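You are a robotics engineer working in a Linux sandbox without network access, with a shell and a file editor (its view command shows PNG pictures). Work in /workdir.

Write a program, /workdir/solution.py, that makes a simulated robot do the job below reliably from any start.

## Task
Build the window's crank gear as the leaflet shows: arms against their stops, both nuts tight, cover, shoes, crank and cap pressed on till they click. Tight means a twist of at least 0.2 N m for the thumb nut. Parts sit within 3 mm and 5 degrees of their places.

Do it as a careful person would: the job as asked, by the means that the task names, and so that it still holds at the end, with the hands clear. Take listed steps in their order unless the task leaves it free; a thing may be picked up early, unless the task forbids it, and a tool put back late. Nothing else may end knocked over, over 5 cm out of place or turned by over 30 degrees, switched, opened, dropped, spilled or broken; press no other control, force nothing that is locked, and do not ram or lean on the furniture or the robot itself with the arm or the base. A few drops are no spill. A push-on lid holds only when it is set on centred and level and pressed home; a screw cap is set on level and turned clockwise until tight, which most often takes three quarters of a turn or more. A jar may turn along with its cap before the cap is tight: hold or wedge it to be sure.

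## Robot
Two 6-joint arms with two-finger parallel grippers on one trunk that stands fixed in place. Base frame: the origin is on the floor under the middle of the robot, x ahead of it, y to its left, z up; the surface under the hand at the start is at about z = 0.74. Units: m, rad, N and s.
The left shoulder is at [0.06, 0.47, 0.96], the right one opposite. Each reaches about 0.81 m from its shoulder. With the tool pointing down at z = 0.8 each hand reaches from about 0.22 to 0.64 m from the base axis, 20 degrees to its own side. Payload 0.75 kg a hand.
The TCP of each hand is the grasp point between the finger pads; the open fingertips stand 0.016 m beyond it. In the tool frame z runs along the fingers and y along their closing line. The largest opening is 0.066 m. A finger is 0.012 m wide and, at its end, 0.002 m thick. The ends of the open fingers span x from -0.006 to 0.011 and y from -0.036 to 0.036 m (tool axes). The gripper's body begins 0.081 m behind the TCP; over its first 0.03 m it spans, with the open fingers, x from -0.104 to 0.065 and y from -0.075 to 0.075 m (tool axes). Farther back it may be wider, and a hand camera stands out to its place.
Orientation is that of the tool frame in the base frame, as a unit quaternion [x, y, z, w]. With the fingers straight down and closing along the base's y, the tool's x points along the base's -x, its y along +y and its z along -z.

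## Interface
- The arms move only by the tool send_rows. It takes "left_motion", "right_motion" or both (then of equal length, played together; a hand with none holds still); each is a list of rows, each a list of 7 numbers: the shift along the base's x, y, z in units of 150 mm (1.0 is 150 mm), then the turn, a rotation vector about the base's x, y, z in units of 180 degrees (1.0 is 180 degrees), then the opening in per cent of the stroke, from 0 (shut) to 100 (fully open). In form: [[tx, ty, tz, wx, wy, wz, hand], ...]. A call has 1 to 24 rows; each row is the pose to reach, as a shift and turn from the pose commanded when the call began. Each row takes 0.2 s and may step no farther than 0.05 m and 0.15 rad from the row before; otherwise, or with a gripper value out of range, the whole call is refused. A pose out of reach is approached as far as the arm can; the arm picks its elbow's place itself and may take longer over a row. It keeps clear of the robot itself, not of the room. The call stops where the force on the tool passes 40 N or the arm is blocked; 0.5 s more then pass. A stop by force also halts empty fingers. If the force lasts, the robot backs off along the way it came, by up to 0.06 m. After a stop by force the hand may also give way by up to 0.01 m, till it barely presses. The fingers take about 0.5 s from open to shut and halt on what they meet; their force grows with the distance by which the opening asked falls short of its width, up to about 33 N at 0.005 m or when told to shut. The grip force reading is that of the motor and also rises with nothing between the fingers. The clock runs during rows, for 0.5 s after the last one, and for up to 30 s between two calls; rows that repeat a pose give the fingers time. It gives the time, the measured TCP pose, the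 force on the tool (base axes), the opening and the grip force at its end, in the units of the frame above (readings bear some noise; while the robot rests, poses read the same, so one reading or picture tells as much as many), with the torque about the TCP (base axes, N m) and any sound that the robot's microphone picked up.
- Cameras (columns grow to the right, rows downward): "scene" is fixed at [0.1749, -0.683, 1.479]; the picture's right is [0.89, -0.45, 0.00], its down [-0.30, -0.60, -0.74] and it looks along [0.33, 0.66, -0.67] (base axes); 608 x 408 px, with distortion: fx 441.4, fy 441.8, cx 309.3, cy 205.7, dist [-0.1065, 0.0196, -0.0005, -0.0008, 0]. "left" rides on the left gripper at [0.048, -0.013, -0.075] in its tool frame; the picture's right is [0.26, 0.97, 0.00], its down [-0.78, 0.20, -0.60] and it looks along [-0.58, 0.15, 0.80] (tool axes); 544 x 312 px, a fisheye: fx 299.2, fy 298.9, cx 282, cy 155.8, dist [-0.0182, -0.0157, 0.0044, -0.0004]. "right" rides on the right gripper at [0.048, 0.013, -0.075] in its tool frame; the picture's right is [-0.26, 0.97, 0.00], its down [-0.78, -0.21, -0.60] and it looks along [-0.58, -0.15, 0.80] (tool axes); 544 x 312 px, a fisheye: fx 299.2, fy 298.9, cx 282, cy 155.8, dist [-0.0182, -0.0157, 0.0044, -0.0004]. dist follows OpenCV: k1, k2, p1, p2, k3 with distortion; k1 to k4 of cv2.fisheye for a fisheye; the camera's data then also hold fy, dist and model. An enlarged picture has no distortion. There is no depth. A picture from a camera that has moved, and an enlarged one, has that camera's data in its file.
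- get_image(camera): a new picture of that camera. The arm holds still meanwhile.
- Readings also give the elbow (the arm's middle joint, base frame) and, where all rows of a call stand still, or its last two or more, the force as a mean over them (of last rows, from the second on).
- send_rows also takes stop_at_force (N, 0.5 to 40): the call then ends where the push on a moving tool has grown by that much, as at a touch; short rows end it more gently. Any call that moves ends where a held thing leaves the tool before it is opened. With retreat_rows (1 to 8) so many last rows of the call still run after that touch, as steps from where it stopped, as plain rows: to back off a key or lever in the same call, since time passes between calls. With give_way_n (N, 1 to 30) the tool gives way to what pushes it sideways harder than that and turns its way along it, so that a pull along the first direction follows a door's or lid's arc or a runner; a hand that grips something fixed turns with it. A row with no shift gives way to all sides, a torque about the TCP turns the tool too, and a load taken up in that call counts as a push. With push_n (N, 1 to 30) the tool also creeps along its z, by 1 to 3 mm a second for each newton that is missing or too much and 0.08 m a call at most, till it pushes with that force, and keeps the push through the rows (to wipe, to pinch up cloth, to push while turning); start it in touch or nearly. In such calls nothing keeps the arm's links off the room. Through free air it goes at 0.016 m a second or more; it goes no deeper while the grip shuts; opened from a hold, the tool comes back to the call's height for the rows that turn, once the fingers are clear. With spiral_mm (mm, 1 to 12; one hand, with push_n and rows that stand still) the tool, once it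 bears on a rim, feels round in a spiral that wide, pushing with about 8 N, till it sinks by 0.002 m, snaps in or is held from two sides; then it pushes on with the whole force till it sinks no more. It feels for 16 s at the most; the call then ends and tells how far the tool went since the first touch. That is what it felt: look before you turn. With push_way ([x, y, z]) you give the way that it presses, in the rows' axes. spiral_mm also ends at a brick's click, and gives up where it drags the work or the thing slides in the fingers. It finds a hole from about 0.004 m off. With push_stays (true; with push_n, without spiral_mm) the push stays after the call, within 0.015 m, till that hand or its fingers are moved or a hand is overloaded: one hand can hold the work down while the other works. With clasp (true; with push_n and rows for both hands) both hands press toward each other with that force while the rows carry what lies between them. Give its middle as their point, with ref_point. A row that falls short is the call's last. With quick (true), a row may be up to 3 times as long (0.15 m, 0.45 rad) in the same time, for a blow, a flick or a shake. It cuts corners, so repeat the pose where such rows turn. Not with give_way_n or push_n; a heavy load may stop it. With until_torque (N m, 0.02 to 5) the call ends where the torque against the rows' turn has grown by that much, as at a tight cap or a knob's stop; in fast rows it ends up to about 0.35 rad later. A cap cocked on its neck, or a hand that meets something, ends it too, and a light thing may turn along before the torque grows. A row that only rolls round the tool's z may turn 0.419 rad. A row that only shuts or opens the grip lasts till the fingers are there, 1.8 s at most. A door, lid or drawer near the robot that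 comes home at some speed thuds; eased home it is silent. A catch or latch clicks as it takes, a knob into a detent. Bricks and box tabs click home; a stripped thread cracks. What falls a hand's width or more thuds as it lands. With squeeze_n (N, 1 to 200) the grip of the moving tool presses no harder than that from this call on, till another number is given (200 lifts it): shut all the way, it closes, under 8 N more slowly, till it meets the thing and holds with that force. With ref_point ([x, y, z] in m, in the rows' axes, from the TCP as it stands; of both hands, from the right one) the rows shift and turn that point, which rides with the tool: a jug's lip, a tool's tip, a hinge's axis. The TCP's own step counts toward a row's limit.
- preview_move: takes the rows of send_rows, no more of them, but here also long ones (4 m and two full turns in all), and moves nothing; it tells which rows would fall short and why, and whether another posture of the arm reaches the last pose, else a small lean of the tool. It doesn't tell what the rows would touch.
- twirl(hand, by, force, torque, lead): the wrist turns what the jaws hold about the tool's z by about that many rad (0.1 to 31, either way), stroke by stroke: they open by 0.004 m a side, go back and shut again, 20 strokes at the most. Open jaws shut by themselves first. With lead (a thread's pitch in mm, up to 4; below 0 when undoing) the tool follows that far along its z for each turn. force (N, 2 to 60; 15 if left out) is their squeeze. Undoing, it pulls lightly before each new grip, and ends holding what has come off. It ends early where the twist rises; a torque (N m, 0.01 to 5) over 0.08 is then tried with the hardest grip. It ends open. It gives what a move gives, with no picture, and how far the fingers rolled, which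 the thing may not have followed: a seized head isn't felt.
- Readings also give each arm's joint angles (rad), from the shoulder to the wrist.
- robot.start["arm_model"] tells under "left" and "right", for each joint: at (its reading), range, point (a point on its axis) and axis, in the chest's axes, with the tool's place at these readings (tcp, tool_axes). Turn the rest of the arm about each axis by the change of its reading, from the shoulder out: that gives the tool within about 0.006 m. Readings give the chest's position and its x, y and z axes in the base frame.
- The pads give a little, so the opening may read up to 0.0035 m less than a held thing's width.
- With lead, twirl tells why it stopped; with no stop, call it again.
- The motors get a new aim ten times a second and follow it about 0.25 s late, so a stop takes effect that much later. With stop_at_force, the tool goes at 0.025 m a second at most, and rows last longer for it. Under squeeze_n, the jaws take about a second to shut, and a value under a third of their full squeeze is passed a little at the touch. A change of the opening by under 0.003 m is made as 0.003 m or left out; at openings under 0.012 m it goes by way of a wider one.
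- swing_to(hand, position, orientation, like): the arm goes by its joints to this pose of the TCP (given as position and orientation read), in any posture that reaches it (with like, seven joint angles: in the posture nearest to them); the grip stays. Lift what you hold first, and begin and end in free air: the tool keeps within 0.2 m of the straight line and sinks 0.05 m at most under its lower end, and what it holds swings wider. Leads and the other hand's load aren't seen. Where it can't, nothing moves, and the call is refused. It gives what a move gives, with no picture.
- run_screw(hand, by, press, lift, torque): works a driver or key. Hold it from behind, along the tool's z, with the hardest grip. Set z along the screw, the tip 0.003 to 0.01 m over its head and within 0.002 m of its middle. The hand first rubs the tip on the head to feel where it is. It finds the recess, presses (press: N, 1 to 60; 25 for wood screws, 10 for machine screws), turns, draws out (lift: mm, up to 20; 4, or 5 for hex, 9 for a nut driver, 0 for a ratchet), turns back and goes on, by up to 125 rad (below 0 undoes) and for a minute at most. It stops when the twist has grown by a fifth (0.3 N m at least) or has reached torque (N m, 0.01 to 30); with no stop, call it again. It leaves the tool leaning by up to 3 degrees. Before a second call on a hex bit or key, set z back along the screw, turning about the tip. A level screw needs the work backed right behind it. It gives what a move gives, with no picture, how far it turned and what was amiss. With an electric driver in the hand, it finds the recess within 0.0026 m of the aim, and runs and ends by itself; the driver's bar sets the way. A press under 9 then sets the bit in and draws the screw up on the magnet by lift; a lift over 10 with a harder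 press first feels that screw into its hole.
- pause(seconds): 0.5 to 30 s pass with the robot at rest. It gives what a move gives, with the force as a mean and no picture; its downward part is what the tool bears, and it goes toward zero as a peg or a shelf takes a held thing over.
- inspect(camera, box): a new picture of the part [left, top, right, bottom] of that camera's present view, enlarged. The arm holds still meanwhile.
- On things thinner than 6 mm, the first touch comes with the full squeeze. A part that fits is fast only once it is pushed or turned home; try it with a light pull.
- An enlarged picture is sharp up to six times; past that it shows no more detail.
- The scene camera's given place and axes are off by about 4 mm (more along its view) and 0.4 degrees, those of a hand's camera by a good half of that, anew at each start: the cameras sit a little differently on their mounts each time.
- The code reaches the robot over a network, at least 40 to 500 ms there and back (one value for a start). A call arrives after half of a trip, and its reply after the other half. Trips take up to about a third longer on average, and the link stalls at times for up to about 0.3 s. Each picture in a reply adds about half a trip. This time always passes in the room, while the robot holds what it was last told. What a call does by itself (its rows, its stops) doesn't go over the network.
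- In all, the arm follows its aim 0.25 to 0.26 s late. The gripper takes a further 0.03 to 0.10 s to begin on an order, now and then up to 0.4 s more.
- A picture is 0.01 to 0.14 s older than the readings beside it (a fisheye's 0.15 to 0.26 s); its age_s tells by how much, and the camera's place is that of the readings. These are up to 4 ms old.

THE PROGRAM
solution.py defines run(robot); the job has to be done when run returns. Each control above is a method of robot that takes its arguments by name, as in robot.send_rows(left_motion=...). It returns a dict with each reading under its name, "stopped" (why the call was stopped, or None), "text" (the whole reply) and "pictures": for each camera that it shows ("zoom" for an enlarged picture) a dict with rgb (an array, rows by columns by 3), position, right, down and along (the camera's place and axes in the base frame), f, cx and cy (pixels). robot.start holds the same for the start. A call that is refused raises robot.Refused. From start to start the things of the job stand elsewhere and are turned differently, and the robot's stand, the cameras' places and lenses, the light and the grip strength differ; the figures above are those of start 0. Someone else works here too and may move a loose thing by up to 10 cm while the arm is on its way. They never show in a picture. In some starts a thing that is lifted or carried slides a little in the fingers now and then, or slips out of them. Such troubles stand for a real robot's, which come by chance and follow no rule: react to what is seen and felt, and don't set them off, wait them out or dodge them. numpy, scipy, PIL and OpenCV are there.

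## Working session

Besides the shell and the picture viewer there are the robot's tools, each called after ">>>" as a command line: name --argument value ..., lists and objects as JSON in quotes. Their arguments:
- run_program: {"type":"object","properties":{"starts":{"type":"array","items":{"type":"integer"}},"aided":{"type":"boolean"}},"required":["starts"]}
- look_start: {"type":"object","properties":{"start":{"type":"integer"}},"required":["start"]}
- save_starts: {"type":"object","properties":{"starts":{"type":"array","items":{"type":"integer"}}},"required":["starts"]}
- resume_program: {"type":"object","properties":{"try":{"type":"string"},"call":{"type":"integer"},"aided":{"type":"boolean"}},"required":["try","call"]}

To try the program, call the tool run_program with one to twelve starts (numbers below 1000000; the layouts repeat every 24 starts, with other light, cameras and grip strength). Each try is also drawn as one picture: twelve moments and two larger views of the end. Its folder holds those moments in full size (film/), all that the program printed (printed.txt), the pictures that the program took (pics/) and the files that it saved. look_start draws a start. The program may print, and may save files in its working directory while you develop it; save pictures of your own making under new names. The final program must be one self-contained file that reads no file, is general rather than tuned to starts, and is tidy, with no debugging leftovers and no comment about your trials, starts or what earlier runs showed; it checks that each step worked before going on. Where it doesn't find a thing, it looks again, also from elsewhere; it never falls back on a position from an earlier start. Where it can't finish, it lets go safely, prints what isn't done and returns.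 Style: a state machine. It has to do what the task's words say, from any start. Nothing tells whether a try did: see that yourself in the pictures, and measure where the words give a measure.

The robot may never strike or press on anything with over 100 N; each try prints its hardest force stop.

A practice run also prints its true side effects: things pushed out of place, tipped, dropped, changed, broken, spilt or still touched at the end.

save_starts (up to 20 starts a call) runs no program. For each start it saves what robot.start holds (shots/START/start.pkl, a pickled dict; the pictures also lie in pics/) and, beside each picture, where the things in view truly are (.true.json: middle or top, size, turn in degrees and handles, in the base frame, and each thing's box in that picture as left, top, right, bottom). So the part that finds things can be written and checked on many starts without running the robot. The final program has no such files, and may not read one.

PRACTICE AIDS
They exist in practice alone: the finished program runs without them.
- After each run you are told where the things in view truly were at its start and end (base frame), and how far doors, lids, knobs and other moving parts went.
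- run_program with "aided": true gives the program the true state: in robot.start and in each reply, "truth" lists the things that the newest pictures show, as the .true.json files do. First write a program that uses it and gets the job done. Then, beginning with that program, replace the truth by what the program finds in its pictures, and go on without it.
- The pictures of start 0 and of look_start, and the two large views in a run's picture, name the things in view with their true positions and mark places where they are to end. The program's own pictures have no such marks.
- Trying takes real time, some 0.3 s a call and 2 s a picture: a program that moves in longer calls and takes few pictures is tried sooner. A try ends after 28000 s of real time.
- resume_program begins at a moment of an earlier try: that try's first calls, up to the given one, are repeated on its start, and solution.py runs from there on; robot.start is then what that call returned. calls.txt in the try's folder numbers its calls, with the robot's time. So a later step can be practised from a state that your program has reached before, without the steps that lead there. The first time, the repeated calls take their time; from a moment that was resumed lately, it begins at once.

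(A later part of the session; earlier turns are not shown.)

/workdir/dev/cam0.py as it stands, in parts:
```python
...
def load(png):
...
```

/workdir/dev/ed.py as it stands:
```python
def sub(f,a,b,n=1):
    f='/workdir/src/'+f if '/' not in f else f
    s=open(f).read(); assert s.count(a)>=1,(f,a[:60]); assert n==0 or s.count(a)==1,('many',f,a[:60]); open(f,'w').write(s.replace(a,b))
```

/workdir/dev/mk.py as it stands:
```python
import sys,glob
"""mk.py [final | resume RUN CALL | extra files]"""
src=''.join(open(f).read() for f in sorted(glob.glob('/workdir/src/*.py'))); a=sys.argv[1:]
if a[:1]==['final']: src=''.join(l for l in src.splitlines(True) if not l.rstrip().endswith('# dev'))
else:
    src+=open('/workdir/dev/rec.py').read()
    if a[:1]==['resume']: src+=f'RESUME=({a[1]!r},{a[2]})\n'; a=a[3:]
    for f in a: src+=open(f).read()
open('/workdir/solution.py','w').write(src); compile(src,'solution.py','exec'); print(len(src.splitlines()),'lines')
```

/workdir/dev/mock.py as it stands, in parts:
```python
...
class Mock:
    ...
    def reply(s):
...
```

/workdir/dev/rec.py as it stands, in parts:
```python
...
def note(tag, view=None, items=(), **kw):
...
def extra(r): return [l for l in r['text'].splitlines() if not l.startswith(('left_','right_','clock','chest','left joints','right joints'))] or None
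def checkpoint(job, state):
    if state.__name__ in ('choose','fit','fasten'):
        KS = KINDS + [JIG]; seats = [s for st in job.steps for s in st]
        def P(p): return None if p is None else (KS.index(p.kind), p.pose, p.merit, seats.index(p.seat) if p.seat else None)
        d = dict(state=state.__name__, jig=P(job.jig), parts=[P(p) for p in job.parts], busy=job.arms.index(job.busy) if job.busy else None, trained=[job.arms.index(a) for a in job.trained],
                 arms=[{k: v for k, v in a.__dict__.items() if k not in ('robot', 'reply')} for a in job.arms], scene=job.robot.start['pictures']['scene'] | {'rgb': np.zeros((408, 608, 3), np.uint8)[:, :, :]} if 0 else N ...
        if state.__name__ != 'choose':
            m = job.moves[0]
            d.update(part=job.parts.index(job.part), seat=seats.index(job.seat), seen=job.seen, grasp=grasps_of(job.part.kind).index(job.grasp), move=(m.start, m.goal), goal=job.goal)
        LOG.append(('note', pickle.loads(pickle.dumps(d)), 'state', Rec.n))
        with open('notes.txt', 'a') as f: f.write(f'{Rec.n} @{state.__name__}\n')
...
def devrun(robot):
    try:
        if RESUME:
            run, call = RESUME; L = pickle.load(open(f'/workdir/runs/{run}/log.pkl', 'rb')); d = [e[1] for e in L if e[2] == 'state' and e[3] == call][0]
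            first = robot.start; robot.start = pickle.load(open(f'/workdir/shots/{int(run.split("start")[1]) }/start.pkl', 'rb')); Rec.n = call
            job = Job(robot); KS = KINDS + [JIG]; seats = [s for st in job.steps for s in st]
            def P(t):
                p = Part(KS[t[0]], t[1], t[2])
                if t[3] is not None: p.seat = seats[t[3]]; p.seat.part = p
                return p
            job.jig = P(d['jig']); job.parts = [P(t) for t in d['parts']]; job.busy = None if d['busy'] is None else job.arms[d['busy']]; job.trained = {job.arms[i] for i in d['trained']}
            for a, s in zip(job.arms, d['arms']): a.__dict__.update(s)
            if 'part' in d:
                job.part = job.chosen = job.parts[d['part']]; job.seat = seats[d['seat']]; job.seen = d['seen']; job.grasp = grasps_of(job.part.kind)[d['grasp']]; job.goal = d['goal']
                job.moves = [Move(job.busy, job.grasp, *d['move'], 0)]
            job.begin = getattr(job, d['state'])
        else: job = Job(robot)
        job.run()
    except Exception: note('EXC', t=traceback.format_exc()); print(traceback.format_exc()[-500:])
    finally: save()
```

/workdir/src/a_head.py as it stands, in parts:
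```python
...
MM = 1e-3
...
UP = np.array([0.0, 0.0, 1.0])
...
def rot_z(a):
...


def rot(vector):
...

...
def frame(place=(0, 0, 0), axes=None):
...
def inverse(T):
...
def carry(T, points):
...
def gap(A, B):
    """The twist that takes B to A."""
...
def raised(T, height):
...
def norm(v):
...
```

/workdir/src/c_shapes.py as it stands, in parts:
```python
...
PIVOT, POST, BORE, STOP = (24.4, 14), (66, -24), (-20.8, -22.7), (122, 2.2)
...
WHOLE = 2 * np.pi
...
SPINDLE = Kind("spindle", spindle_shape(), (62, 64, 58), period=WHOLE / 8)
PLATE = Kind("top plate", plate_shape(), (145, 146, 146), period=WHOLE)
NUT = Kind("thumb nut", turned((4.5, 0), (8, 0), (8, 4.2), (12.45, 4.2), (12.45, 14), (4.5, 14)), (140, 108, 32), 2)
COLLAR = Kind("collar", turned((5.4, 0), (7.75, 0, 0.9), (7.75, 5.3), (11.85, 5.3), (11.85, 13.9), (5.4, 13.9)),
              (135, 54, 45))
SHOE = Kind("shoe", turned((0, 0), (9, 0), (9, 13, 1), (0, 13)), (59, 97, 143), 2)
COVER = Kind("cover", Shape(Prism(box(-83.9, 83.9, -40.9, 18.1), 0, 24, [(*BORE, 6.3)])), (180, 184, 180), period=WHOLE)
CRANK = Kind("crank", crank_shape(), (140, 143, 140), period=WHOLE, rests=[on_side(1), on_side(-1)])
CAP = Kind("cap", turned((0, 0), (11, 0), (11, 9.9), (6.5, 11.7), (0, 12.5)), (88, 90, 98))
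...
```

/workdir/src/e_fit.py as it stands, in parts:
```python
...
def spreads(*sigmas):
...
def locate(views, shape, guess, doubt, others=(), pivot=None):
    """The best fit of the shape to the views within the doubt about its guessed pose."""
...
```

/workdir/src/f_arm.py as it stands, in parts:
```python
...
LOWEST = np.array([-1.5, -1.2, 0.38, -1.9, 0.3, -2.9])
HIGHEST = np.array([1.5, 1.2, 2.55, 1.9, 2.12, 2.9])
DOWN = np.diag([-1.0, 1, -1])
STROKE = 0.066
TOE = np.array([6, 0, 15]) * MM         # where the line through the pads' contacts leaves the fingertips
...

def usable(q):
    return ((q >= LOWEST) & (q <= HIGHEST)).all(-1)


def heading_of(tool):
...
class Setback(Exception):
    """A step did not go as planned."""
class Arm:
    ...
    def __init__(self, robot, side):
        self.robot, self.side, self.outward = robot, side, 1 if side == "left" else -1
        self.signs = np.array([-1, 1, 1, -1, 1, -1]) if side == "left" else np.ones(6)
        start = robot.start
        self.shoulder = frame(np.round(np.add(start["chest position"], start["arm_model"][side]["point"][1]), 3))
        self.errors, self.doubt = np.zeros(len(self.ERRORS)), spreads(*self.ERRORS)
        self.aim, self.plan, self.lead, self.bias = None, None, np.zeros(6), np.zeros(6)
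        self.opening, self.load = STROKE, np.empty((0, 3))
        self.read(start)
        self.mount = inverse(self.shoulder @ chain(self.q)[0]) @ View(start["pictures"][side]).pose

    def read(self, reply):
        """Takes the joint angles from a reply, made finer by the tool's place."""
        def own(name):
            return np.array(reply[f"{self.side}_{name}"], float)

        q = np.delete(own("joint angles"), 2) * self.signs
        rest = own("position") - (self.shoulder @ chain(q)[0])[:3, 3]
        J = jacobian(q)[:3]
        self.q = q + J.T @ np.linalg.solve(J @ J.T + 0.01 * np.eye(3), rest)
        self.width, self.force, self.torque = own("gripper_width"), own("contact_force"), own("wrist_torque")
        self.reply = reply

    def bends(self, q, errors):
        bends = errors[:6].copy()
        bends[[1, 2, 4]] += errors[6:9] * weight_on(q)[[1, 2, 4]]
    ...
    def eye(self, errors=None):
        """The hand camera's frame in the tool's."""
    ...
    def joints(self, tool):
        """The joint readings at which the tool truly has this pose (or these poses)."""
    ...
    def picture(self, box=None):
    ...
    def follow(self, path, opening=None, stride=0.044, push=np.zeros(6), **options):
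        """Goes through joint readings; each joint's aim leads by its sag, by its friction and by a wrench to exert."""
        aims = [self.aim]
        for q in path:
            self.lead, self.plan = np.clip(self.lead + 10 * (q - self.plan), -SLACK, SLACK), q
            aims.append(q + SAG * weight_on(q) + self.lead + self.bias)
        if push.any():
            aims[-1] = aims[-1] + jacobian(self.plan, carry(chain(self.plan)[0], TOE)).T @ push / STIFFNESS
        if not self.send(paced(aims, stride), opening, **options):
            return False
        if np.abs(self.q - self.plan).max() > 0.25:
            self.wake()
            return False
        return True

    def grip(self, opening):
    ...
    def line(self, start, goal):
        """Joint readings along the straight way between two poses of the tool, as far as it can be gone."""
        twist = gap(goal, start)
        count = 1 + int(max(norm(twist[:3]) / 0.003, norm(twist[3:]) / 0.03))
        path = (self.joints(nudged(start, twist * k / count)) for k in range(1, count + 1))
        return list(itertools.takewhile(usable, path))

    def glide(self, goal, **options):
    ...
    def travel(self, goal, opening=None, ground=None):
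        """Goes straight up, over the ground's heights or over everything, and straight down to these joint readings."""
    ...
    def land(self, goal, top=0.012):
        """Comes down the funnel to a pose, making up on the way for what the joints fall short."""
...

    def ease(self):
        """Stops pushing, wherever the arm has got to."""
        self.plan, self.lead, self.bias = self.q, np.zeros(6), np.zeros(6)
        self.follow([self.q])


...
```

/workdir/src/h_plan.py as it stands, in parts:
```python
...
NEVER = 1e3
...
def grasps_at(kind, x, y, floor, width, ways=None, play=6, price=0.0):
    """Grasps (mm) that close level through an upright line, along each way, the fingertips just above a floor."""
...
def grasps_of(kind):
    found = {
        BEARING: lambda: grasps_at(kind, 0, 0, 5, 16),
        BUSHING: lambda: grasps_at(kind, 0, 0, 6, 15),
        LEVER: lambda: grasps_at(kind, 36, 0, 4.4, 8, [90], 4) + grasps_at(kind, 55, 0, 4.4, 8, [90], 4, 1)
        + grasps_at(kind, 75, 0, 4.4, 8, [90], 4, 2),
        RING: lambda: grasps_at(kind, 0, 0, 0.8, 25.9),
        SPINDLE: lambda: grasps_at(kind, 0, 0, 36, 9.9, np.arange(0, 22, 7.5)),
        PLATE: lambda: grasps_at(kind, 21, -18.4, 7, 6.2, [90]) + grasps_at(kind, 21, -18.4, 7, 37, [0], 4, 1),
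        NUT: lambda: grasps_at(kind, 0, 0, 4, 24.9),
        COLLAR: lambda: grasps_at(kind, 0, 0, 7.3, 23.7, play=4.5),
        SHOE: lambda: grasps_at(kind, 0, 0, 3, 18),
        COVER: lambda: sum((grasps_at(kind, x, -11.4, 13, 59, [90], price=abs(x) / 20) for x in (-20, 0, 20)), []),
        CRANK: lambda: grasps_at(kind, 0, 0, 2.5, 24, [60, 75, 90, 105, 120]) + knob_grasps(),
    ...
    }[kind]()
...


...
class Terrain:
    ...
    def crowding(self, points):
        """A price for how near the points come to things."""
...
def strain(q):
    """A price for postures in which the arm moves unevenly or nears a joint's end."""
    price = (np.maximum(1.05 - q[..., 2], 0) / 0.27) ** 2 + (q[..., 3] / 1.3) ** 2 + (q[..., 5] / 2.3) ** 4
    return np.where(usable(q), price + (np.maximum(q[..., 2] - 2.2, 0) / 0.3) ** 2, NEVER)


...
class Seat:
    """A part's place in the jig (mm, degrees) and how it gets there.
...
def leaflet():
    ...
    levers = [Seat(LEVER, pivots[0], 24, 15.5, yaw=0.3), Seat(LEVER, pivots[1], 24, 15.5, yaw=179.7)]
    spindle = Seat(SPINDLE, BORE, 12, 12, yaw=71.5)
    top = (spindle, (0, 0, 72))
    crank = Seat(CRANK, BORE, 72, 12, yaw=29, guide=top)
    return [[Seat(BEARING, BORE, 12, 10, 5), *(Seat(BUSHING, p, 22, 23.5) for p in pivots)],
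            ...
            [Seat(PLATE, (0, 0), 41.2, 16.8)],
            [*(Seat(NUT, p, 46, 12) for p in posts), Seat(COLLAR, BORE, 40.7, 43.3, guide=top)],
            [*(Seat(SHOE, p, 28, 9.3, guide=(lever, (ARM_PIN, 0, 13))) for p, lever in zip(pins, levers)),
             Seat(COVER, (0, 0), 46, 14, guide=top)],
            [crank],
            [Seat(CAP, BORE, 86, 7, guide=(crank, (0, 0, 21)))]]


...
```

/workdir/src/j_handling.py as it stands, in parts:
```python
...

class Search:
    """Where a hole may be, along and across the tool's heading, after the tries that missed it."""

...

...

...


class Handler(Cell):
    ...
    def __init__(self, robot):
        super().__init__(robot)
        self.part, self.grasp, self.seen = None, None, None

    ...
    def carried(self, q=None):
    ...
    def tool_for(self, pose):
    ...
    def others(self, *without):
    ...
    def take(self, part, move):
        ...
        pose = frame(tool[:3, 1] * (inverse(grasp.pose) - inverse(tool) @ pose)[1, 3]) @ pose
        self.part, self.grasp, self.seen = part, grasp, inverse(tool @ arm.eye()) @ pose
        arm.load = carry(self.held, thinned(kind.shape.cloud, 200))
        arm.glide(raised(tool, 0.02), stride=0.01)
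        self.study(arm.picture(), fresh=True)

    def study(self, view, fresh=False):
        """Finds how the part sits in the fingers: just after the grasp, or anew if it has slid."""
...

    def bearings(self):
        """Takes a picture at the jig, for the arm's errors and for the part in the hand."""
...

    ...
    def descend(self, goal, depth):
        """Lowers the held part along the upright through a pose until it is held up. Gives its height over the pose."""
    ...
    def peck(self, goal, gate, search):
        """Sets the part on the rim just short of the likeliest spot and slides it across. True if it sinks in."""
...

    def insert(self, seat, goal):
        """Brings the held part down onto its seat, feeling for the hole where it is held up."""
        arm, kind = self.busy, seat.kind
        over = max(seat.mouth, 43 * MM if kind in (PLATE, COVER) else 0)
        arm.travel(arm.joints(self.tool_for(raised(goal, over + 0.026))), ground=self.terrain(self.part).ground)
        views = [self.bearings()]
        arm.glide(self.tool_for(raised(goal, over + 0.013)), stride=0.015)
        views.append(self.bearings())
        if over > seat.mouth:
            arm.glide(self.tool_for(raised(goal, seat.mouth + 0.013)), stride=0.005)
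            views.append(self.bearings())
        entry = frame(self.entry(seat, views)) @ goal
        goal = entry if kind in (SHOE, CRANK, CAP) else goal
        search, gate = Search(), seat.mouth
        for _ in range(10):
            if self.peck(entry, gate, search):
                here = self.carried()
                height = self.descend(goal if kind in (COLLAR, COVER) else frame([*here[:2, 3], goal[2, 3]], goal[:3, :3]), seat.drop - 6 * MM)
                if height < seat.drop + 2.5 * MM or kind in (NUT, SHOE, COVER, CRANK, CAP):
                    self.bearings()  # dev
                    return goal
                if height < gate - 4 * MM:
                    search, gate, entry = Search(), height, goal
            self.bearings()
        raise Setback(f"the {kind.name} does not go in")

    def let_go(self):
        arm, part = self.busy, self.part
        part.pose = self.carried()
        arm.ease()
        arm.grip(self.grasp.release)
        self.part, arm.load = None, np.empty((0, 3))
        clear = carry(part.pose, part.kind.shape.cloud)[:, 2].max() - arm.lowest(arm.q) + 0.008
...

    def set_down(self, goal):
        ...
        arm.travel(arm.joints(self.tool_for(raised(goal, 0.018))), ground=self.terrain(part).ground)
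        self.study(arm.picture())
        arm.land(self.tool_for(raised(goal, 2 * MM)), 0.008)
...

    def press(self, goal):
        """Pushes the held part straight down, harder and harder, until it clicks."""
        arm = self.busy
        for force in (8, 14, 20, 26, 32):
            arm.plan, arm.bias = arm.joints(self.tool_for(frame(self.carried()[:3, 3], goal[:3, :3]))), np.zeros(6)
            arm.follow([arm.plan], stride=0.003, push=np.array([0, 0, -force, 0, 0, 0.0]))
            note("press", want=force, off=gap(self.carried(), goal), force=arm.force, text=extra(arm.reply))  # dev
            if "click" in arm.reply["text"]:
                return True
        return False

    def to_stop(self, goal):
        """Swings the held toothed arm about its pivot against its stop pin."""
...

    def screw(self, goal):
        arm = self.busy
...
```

```bash
cd /workdir/dev && python - <<'E'
import pickle
s=pickle.load(open('/workdir/shots/0/start.pkl','rb')); print(s['arm_model']['right']['range'])
from ed import sub
sub('f_arm.py','''def usable(q):
    return ((q >= LOWEST) & (q <= HIGHEST)).all(-1)''','''def usable(q, beyond=0):
    return ((q >= LOWEST - 2.5 * beyond) & (q <= HIGHEST + beyond)).all(-1)''')
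sub('f_arm.py','return list(itertools.takewhile(usable, path))','return list(itertools.takewhile(lambda q: usable(q, 0.05), path))')
sub('f_arm.py','''        aims = [self.aim]
        for q in path:''','''        aims = [self.aim, self.aim]
        for q in path:''')
sub('f_arm.py','''        self.reply = reply
''','''        self.reply = reply
        self.clicks += any(line.startswith("heard") and ("snap" in line or "click" in line)
                           for line in reply.get("text", "").splitlines())
''')
sub('f_arm.py','self.opening, self.load = STROKE, np.empty((0, 3))','self.opening, self.load, self.clicks = STROKE, np.empty((0, 3)), 0')
sub('h_plan.py','''    return np.where(usable(q), price + (np.maximum(q[..., 2] - 2.2, 0) / 0.3) ** 2, NEVER)''','''    price += (np.maximum(q[..., 2] - 2.2, 0) / 0.3) ** 2 + (np.maximum(0.55 - q[..., 4], 0) / 0.2) ** 2
    return np.where(usable(q), price, NEVER)''')
sub('h_plan.py','COLLAR: lambda: grasps_at(kind, 0, 0, 7.3, 23.7, play=4.5)','COLLAR: lambda: grasps_at(kind, 0, 0, 4.5, 23.7, play=4.5)')
sub('h_plan.py','spindle = Seat(SPINDLE, BORE, 12, 12, yaw=71.5)','spindle = Seat(SPINDLE, BORE, 14, 10, yaw=71.5)')
sub('h_plan.py','crank = Seat(CRANK, BORE, 72, 12, yaw=29, guide=top)','crank = Seat(CRANK, BORE, 74, 12, yaw=29, guide=top)')
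sub('h_plan.py','Seat(NUT, p, 46, 12) for p in posts), Seat(COLLAR, BORE, 40.7, 43.3, guide=top)]','Seat(NUT, p, 46, 12) for p in posts), Seat(COLLAR, BORE, 41, 45, 2, guide=top)]')
sub('h_plan.py','Seat(COVER, (0, 0), 46, 14, guide=top)','Seat(COVER, (0, 0), 46, 18, guide=top)')
sub('h_plan.py','Seat(CAP, BORE, 86, 7,','Seat(CAP, BORE, 88.2, 6.8,')
sub('h_plan.py','NUT: lambda: grasps_at(kind, 0, 0, 4, 24.9)','NUT: lambda: grasps_at(kind, 0, 0, 3.5, 24.9)')

s=open('/workdir/src/j_handling.py').read()
a=s.index('    def study('); b=s.index('    def bearings(')
s=s[:a]+'''    def study(self, view):
        """Finds how the part sits in the fingers: as it was grasped, or else as it has slid or pivoted since."""
        kind, tool = self.part.kind, self.busy.tool(view.q)
        if self.busy.width < self.grasp.width - 5 * MM:
            raise Setback(f"the {kind.name} slipped out of the fingers")
        guess, pivot, axes = view.pose @ self.grasped, frame(carry(tool, TOE)), np.kron(np.eye(2), tool[:3, :3])
        fit = locate([view], kind.shape, guess, spreads(*[0.0005] * 3, 0.012, 0.012, 0.015 if kind.period else 1e-4), pivot=pivot[:3, 3])
        loose = axes @ spreads(0.003, 0.0005, 0.003, 0.03, 0.08, 0.03) @ axes.T
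        tilts = [0] if fit.score > self.clarity - 0.1 else np.arange(-0.6, 0.7, 0.2)
        slid = max((locate([view], kind.shape, pivot @ frame(axes=rot(tilt * tool[:3, 1])) @ inverse(pivot) @ guess, loose, pivot=pivot[:3, 3])
                    for tilt in tilts), key=lambda f: f.score)
        note("study", view, [(kind, (slid if slid.score > fit.score + 0.08 else fit).pose)], score=fit.score, twist=fit.twist, lscore=slid.score, SLID=gap(slid.pose, guess) if slid.score > fit.score + 0.08 else None, width=self.busy.width)  # dev
        if slid.score > fit.score + 0.08:
            fit, self.grasped = slid, inverse(view.pose) @ slid.pose
        self.seen, self.part.pose, self.clarity = inverse(view.pose) @ fit.pose, fit.pose, fit.score

'''+s[b:]
s=s.replace('''        self.part, self.grasp, self.seen = part, grasp, inverse(tool @ arm.eye()) @ pose
''','''        self.part, self.grasp, self.clarity, arm.clicks = part, grasp, 0.7, 0
        self.seen = self.grasped = inverse(tool @ arm.eye()) @ pose
''').replace('self.study(arm.picture(), fresh=True)','self.study(arm.picture())').replace('self.part, self.grasp, self.seen = None, None, None','self.part, self.grasp, self.grasped, self.seen, self.clarity = None, None, None, None, 0')
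a=s.index('    def insert('); b=s.index('    def let_go(')
s=s[:a]+'''    def insert(self, seat, goal):
        """Brings the held part down onto its seat, feeling for the hole where it is held up."""
        arm, kind = self.busy, seat.kind
        over = max(seat.mouth, 45 * MM if kind in (PLATE, COVER) else 0)
        arm.travel(arm.joints(self.tool_for(raised(goal, over + 0.026))), ground=self.terrain(self.part).ground)
        views = [self.bearings()]
        arm.glide(self.tool_for(raised(goal, over + 0.013)), stride=0.015)
        views.append(self.bearings())
        if over > seat.mouth:
            arm.glide(self.tool_for(raised(goal, seat.mouth + 0.013)), stride=0.005)
            views.append(self.bearings())
        search, gate = Search(), seat.mouth
        for _ in range(10):
            entry = frame(self.entry(seat, views)) @ goal
            if self.peck(entry, gate, search):
                upright = goal if kind in (COLLAR, COVER, CRANK, CAP) else frame([*self.carried()[:2, 3], goal[2, 3]], goal[:3, :3])
                height = self.descend(upright, seat.drop - 6 * MM)
                if height < seat.drop + 2.5 * MM or kind in (NUT, SHOE, COVER, CRANK, CAP):
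                    self.bearings()  # dev
                    return entry if kind is SHOE else goal
                if height < gate - 4 * MM:
                    search, gate = Search(), height
            if seat.guide and gate == seat.mouth:
                arm.glide(self.tool_for(raised(entry, gate + 0.013)), stride=0.01)
            views = [self.bearings()]
        raise Setback(f"the {kind.name} does not go in")

'''+s[b:]
a=s.index('    def press('); b=s.index('    def to_stop(')
s=s[:a]+'''    def press(self, goal):
        """Pushes the held part straight down, harder and harder, until it clicks."""
        arm = self.busy
        for force in (8, 12, 16, 20, 24, 28, 32):
            if arm.clicks:
                return True
            arm.plan, arm.bias = arm.joints(self.tool_for(frame(self.carried()[:3, 3], goal[:3, :3]))), np.zeros(6)
            arm.follow([arm.plan], stride=0.003, push=np.array([0, 0, -force, 0, 0, 0.0]))
            note("press", want=force, off=gap(self.carried(), goal), force=arm.force, text=extra(arm.reply))  # dev
        return False

'''+s[b:]
a=s.index('    def screw(')
s=s[:a]+'''    def height_over(self, part, goal, guess):
        """How high a part stands over its seat, as a new picture shows it."""
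        part.pose = raised(goal, guess)
        view = self.bearings()
        fit = locate([view], part.kind.shape, part.pose, spreads(3e-4, 3e-4, 0.003, 0.005, 0.005, 1e-4), self.others(part))
        note("height", view, [(part.kind, fit.pose)], score=fit.score, twist=fit.twist, height=fit.pose[2, 3] - goal[2, 3])  # dev
        return fit.pose[2, 3] - goal[2, 3]

    def stroke_for(self, nut, goal):
        """The grasp and the falling headings with which the hand can best turn a nut."""
        arm, terrain, found = self.busy, self.terrain(nut), []
        headings = heading_of(arm.tool()) - np.arange(-2.2, 2.21, 0.1)
        for grasp in grasps_of(NUT):
            tools = np.array([frame(goal[:3, 3], rot_z(heading)) @ grasp.pose for heading in headings])
            prices = strain(arm.joints(tools)) + terrain.crowding(grasp.points @ np.swapaxes(tools[:, :3, :3], 1, 2) + tools[:, None, :3, 3])
            for count in (28, 24, 20, 16, 12, 8):
                for first, window in enumerate(np.lib.stride_tricks.sliding_window_view(prices, count)):
                    found.append((window.mean() + 0.3 * window.max() + grasp.price + 80 / count, grasp, headings[first:first + count]))
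        return min(found, key=lambda entry: entry[0])[1:]

    def screw(self, goal):
        """Turns the nut, which sits on its thread, down stroke by stroke until it is tight."""
        arm, nut = self.busy, self.part
        self.part, arm.load = None, np.empty((0, 3))
        grasp, headings = self.stroke_for(nut, goal)
        note("range", lo=float(headings[-1]), hi=float(headings[0]), lean=float(np.degrees(np.arccos(-grasp.pose[2, 2]))))  # dev
        height, span = 7.5 * MM, headings[0] - headings[-1]

        def way(first, last, sink=0.0):
            return [arm.joints(frame(goal[:3, 3] + UP * (height - sink), rot_z(heading)) @ grasp.pose)
                    for heading in np.linspace(first, last, 2 + int(abs(first - last) / 0.05))]

        for stroke in range(40):
            arm.ease(grasp.release)
            arm.follow(way(heading_of(arm.tool()), headings[0]))
            if stroke % 4 == 3 or height < 1.5 * MM:
                height = self.height_over(nut, goal, height)
            start = arm.tool(way(headings[0], headings[0])[0])
            note("regrip", miss=gap(arm.tool(), start)[:3] @ rot_z(headings[0]))  # dev
            if norm(gap(arm.tool(), start)[:3]) > 2.5 * MM:
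                arm.land(start, 0.004)
            arm.grip(0)
            free = np.clip(WHOLE * (height - 0.5 * MM) / PITCH, 0, span)
            heading = headings[0] - free
            if free:
                arm.follow(way(headings[0], heading, 1 * MM))
                note("turn", height=height, off=gap(arm.tool(), arm.tool(arm.plan))[:3], tq=arm.torque, width=arm.width)  # dev
            while heading > headings[-1] + 0.05:
                arm.follow(way(heading, headings[-1], 0.5 * MM), stride=0.003, until_torque=0.15)
                heading = heading_of(arm.tool())
                note("slow", heading=float(heading), tq=arm.torque, text=extra(arm.reply))  # dev
                if abs(heading - headings[-1]) < 0.05:
                    break
                for _ in range(OVER):
                    heading -= 0.025
                    arm.follow(way(heading + 0.025, heading, 0.5 * MM), stride=0.003)
                    note("tighten", aim=float(heading), heading=float(heading_of(arm.tool())), tq=arm.torque, text=extra(arm.reply))  # dev
                    if arm.torque[2] > TIGHT:
                        break
                if arm.torque[2] > 0.4:
                    self.part, self.seen = nut, inverse(arm.tool() @ arm.eye()) @ goal
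                    return
            height -= PITCH * span / WHOLE
        raise Setback("the thumb nut does not get tight")
'''
s=s.replace('''class Search:''','''PITCH = 1.25 * MM
TIGHT = 1.45
OVER = 30


class Search:''').replace('''        arm.ease()
        arm.grip(self.grasp.release)
        self.part, arm.load = None''','''        arm.ease(self.grasp.release)
        self.part, arm.load = None''')
open('/workdir/src/j_handling.py','w').write(s)
sub('f_arm.py','''    def ease(self):
        """Stops pushing, wherever the arm has got to."""
        self.plan, self.lead, self.bias = self.q, np.zeros(6), np.zeros(6)
        self.follow([self.q])''','''    def ease(self, opening=None):
        """Stops pushing, wherever the arm has got to, and then sets the fingers."""
        self.plan, self.lead, self.bias = self.q, np.zeros(6), np.zeros(6)
        self.follow([self.q])
        if opening is not None:
            self.grip(opening)''')
sub('/workdir/dev/rec.py','seen=job.seen, ','seen=job.seen, grasped=job.grasped, clarity=job.clarity, ')
sub('/workdir/dev/rec.py',"job.seen = d['seen']; ","job.seen = d['seen']; job.grasped = d.get('grasped', d['seen']); job.clarity = d.get('clarity', .7); ")
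E
python t_route.py 0 2 3 6; cd ..; python dev/mk.py; cat dev/mock.py | head -40
```

```text
[[-3.05433, 3.05433], [-1.81514, 1.22173], [0.0, 0.0], [0.03491, 3.10669], [-3.05433, 3.05433], [-1.8326, 2.19911], [-3.05433, 3.05433]]
0 [ 0.53 -0.03] 5s  ring:l2 hing:r1 hing:l2  arm:r1  arm:r2>l3 ring:r1 ring:l2 ndle:l3 late:r1  nut:r0  nut:l2 llar:l2 shoe:r1 shoe:r9>l1 over:r2 rank:l6 cap:l1
2 [ 0.54 -0.04] 9s  ring:r1 hing:r1 hing:l3  arm:r1  arm:r1>l4 ring:r1 ring:r10 ndle:l1 late:r1  nut:r0  nut:l1 llar:l2 shoe:r1 shoe:r9>l1 over:r2 rank:l7>l5 cap:r2
3 [ 0.54 -0.03] 4s  ring:r1 hing:r1 hing:l2  arm:r2  arm:r1>l3 ring:r1 ring:none ndle:l1 late:r3  nut:r0  nut:l1 llar:l1 shoe:r1 shoe:r2>l1 over:r2 rank:l4>l5>l2 cap:none
6 [0.49 0.01] 8s  ring:r0 hing:r2 hing:l2  arm:r1  arm:r2>l0 ring:r1 ring:r17 ndle:l0 late:l1>r1  nut:r0  nut:l0 llar:l1 shoe:r1 shoe:r0>l0 over:l1 rank:l4>l1 cap:l1
1817 lines
import pickle,numpy as np,kin0
from scipy.spatial.transform import Rotation as Rot
class Refused(Exception): pass
class Mock:
    Refused=Refused
    def __init__(s,k):
        s.start=pickle.load(open(f'/workdir/shots/{k}/start.pkl','rb')); s.P={h:kin0.fk(h,kin0.qread(h,s.start)) for h in('left','right')}; s.w={h:.066 for h in s.P}; s.t=0; s.M={}
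        for h,(p,R) in s.P.items():
            c=s.start['pictures'][h]; s.M[h]=(R.T@(c['position']-p),R.T@np.array([c['right'],c['down'],c['along']]).T)
    def reply(s):
        r=dict(stopped=None,text='',clock=s.t,pictures={})
        for h,(p,R) in s.P.items():
            q=kin0.ik(h,p,R); assert q is not None,'reach'; q=q+[0,.024,.009,0,.004,0]; p,R=kin0.fk(h,q)
            r.update({h+'_position':list(p),h+'_orientation':list(Rot.from_matrix(R).as_quat()),h+'_joint angles':list(np.insert(q*kin0.SG[h],2,0)),h+'_gripper_width':s.w[h],h+'_contact_force':[0,0,0],h+'_wrist_torque':[0,0,0],h+'_finger_force':0})
        return r
    def swing_to(s,hand,position,orientation,like): s.P[hand]=(np.array(position),Rot.from_quat(orientation).as_matrix()); s.t+=3; return s.reply()
    def send_rows(s,**kw):
        for h in s.P:
            if h+'_motion' not in kw: continue
            rows=np.array(kw[h+'_motion']); assert 1<=len(rows)<=24; p,R=s.P[h]; lp,lR=p,R
            for r in rows:
                a,B=p+r[:3]*.15,Rot.from_rotvec(r[3:6]*np.pi).as_matrix()@R
                assert np.linalg.norm(a-lp)<.05 and Rot.from_matrix(B@lR.T).magnitude()<.15 and 0<=r[6]<=100,(a-lp,Rot.from_matrix(B@lR.T).magnitude()); lp,lR=a,B
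                assert kin0.ik(h,a,B) is not None
            s.P[h]=(lp,lR); s.w[h]=r[6]*.00066; s.t+=.2*len(rows)+.5
        return s.reply()
    def get_image(s,camera,key=None):
        c=dict(s.start['pictures'][camera])
        if camera in s.P:
            p,R=kin0.fk(camera,kin0.qread(camera,s.reply())); C=R@s.M[camera][1]; c.update(position=p+R@s.M[camera][0],right=C[:,0],down=C[:,1],along=C[:,2])
        s.t+=.3; return dict(pictures={key or camera:c})
    def inspect(s,camera,box): return s.get_image(camera,'zoom')
```

```bash
cd /workdir/dev && python - <<'E'
from ed import sub
sub('f_arm.py','HIGHEST = np.array([1.5, 1.2,','HIGHEST = np.array([1.5, 1.17,')
sub('j_handling.py','''                if arm.torque[2] > 0.4:
''','''                if arm.torque[2] > 0.4:
                    globals().update(TIGHT=0.45, OVER=8)  # dev
''')
E
cd ..; python dev/mk.py
```

```text
1818 lines
```

>>> run_program --starts '[0,2,6,8]'

```text
start 0: the program ran to its end; ended at 2764 s after 1293 calls; force stops 7, the hardest at 40 N; side effects: none; picture: runs/020_start0/film.png
truly, at the start (base frame, m): pivot bushing middle [0.626, 0.18, 0.749], turned 168.0 degrees; toothed window arm middle [0.328, -0.254, 0.746], turned -95.0 degrees; spacer ring middle [0.632, -0.302, 0.744], turned -59.0 degrees; pivot bushing middle [0.451, -0.109, 0.749], turned 104.0 degrees; toothed window arm middle [0.455, -0.262, 0.746], turned -77.0 degrees; spacer ring middle [0.406, -0.116, 0.744], turned -100.0 degrees; bronze foot bearing middle [0.423, 0.126, 0.746], turned 40.0 degrees; pinion spindle middle [0.632, 0.024, 0.776], turned -155.0 degrees; gear top plate middle [0.316, 0.164, 0.748], turned -114.0 degrees; spindle collar middle [0.417,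 0.205, 0.747], turned -23.0 degrees; track shoe middle [0.644, -0.164, 0.746], turned -63.0 degrees; thumb nut middle [0.434, 0.022, 0.747], turned 13.0 degrees; track shoe middle [0.704, -0.32, 0.746], turned 6.0 degrees; thumb nut middle [0.475, -0.021, 0.747], turned 173.0 degrees; gear cover middle [0.323, -0.061, 0.752], turned -86.0 degrees; spare window crank middle [0.471, 0.209, 0.755], turned -103.0 degrees
truly, at the end (base frame, m): toothed window arm middle [0.553, 0.032, 0.77], turned 91.0 degrees; toothed window arm middle [0.553, -0.11, 0.77], turned -90.0 degrees; bronze foot bearing middle [0.517, -0.019, 0.758], turned 106.0 degrees; pinion spindle middle [0.517, -0.019, 0.79], turned -154.0 degrees; gear top plate middle [0.529, -0.039, 0.789], turned -90.0 degrees; spindle collar middle [0.417, 0.205, 0.747], turned -23.0 degrees; track shoe middle [0.644, -0.164, 0.746], turned -63.0 degrees; thumb nut middle [0.515, 0.028, 0.793], turned -44.0 degrees; track shoe middle [0.704, -0.32, 0.746], turned 6.0 degrees; thumb nut middle [0.515, -0.105, 0.793], turned 160.0 degrees; gear cover middle [0.323, -0.061, 0.752], turned -86.0 degrees; spare window crank middle [0.471, 0.209, 0.755], turned -103.0 degrees; crank cap middle [0.473, 0.144, 0.746], turned 174.0 degrees; slotted basket lid middle [0.355, -0.679, 0.751], turned -88.0 degrees; blue bottle collar middle [0.34, 0.544, 0.75], turned -90.0 degrees
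the toothed arm is not under the hand
the right arm was stopped on its way
the thumb nut does not get tight
no thumb nut is to be seen

start 2: the program ran to its end; ended at 2569 s after 1365 calls; force stops 0; side effects: none; picture: runs/020_start2/film.png
truly, at the start (base frame, m): pivot bushing middle [0.516, 0.252, 0.749], turned -15.0 degrees; toothed window arm middle [0.324, -0.281, 0.746], turned -93.0 degrees; spacer ring middle [0.699, -0.353, 0.744], turned -105.0 degrees; pivot bushing middle [0.418, -0.046, 0.749], turned 79.0 degrees; toothed window arm middle [0.414, -0.211, 0.746], turned -81.0 degrees; spacer ring middle [0.55, -0.291, 0.744], turned -8.0 degrees; bronze foot bearing middle [0.27, -0.07, 0.746], turned 52.0 degrees; pinion spindle middle [0.57, 0.15, 0.776], turned 177.0 degrees; gear top plate middle [0.321, 0.179, 0.748], turned -96.0 degrees; spindle collar middle [0.488, 0.164, 0.747], turned 6.0 degrees; track shoe middle [0.606, -0.207, 0.746], turned 58.0 degrees; thumb nut middle [0.423, 0.002, 0.747], turned -122.0 degrees; track shoe middle [0.702, -0.274, 0.746], turned 49.0 degrees; thumb nut middle [0.428, -0.093, 0.747], turned -40.0 degrees; gear cover middle [0.328, -0.049, 0.752], turned -90.0 degrees; spare window crank middle [0.431, 0.232, 0.75], turned -89.0 degrees
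truly, at the end (base frame, m): toothed window arm middle [0.554, 0.033, 0.77], turned 89.0 degrees; toothed window arm middle [0.552, -0.111, 0.77], turned -90.0 degrees; pinion spindle middle [0.517, -0.019, 0.79], turned 174.0 degrees; gear top plate middle [0.53, -0.039, 0.789], turned -91.0 degrees; track shoe middle [0.552, -0.175, 0.774], turned 49.0 degrees; track shoe middle [0.555, 0.097, 0.774], turned 92.0 degrees; gear cover middle [0.528, -0.039, 0.798], turned -89.0 degrees; spare window crank middle [0.537, -0.042, 0.829], turned -48.0 degrees; crank cap middle [0.518, -0.021, 0.836], turned 171.0 degrees; slotted basket lid middle [0.355, -0.679, 0.751], turned -88.0 degrees; blue bottle collar middle [0.34, 0.544, 0.75], turned -90.0 degrees; slotted basket lid middle [0.361, -0.552, 0.751], turned -93.0 degrees
the toothed arm slipped out of the fingers
the toothed arm is not under the hand
the cover is not under the hand

start 6: the program ran to its end; ended at 1792 s after 992 calls; force stops 0; side effects: none; picture: runs/020_start6/film.png
truly, at the start (base frame, m): pivot bushing middle [0.395, 0.131, 0.749], turned 63.0 degrees; toothed window arm middle [0.267, -0.185, 0.746], turned -79.0 degrees; spacer ring middle [0.696, -0.248, 0.744], turned 13.0 degrees; pivot bushing middle [0.334, 0.185, 0.749], turned -96.0 degrees; toothed window arm middle [0.391, -0.138, 0.746], turned -79.0 degrees; spacer ring middle [0.513, -0.19, 0.744], turned -112.0 degrees; bronze foot bearing middle [0.582, -0.093, 0.746], turned 70.0 degrees; pinion spindle middle [0.453, 0.295, 0.776], turned 58.0 degrees; gear top plate middle [0.264, 0.193, 0.748], turned -93.0 degrees; spindle collar middle [0.434, 0.217, 0.747], turned 150.0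 degrees; track shoe middle [0.587, -0.171, 0.746], turned 14.0 degrees; thumb nut middle [0.365, 0.046, 0.747], turned -103.0 degrees; track shoe middle [0.412, -0.273, 0.746], turned 149.0 degrees; thumb nut middle [0.414, -0.009, 0.747], turned -48.0 degrees; gear cover middle [0.296, 0.0, 0.752], turned -89.0 degrees; spare window crank middle [0.367, 0.265, 0.75], turned -56.0 degrees
truly, at the end (base frame, m): toothed window arm middle [0.503, 0.082, 0.77], turned 91.0 degrees; toothed window arm middle [0.503, -0.059, 0.77], turned -91.0 degrees; bronze foot bearing middle [0.467, 0.031, 0.758], turned 90.0 degrees; pinion spindle middle [0.468, 0.031, 0.79], turned 33.0 degrees; gear top plate middle [0.48, 0.011, 0.789], turned -91.0 degrees; spindle collar middle [0.468, 0.031, 0.792], turned 112.0 degrees; track shoe middle [0.587, -0.171, 0.746], turned 14.0 degrees; thumb nut middle [0.465, -0.055, 0.793], turned -142.0 degrees; track shoe middle [0.412, -0.273, 0.746], turned 149.0 degrees; thumb nut middle [0.465, 0.077, 0.793], turned -81.0 degrees; gear cover middle [0.296, 0.0, 0.752], turned -89.0 degrees; spare window crank middle [0.367, 0.265, 0.75], turned -56.0 degrees; crank cap middle [0.332, 0.123, 0.746], turned -44.0 degrees; blue bottle collar middle [0.29, 0.594, 0.75], turned -90.0 degrees; slotted basket lid middle [0.305, -0.629, 0.751], turned -88.0 degrees; yellow bottle hood middle [0.29, 0.499, 0.764], turned -90.0 degrees
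the toothed arm is not under the hand
the collar does not go in
no collar is to be seen
no collar is to be seen

start 8: the program ran to its end; ended at 3206 s after 1904 calls; force stops 1, the hardest at 40 N; side effects: none; picture: runs/020_start8/film.png
truly, at the start (base frame, m): pivot bushing middle [0.402, 0.17, 0.749], turned -51.0 degrees; toothed window arm middle [0.308, -0.14, 0.746], turned -95.0 degrees; spacer ring middle [0.604, -0.132, 0.744], turned -104.0 degrees; pivot bushing middle [0.614, 0.131, 0.749], turned -130.0 degrees; toothed window arm middle [0.408, -0.12, 0.746], turned -93.0 degrees; spacer ring middle [0.476, -0.129, 0.744], turned -36.0 degrees; bronze foot bearing middle [0.535, -0.141, 0.746], turned 79.0 degrees; pinion spindle middle [0.511, 0.292, 0.776], turned -69.0 degrees; gear top plate middle [0.312, 0.279, 0.748], turned -95.0 degrees; spindle collar middle [0.403, 0.043, 0.747], turned 64.0 degrees; track shoe middle [0.656, -0.234, 0.746], turned -22.0 degrees; thumb nut middle [0.464, 0.068, 0.747], turned -168.0 degrees; track shoe middle [0.504, -0.2, 0.746], turned -138.0 degrees; thumb nut middle [0.425, -0.013, 0.747], turned 13.0 degrees; gear cover middle [0.305, 0.054, 0.752], turned -95.0 degrees; spare window crank middle [0.426, 0.261, 0.75], turned 79.0 degrees
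truly, at the end (base frame, m): toothed window arm middle [0.553, 0.132, 0.77], turned 91.0 degrees; toothed window arm middle [0.553, -0.009, 0.77], turned -91.0 degrees; pinion spindle middle [0.517, 0.081, 0.79], turned -109.0 degrees; gear top plate middle [0.53, 0.062, 0.789], turned -91.0 degrees; spindle collar middle [0.403, 0.043, 0.747], turned 64.0 degrees; track shoe middle [0.656, -0.234, 0.746], turned -22.0 degrees; thumb nut middle [0.517, -0.002, 0.807], turned -163.0 degrees; track shoe middle [0.504, -0.2, 0.746], turned -138.0 degrees; thumb nut middle [0.515, -0.005, 0.793], turned -22.0 degrees; gear cover middle [0.305, 0.054, 0.752], turned -95.0 degrees; spare window crank middle [0.426, 0.261, 0.75], turned 79.0 degrees; crank cap middle [0.448, 0.133, 0.746], turned -158.0 degrees; blue bottle collar middle [0.34, 0.644, 0.75], turned -90.0 degrees; yellow bottle hood middle [0.34, 0.549, 0.764], turned -90.0 degrees; slotted basket lid middle [0.355, -0.579, 0.751], turned -88.0 degrees
the thumb nut does not get tight
the thumb nut does not go in
no thumb nut is to be seen
no thumb nut is to be seen
```

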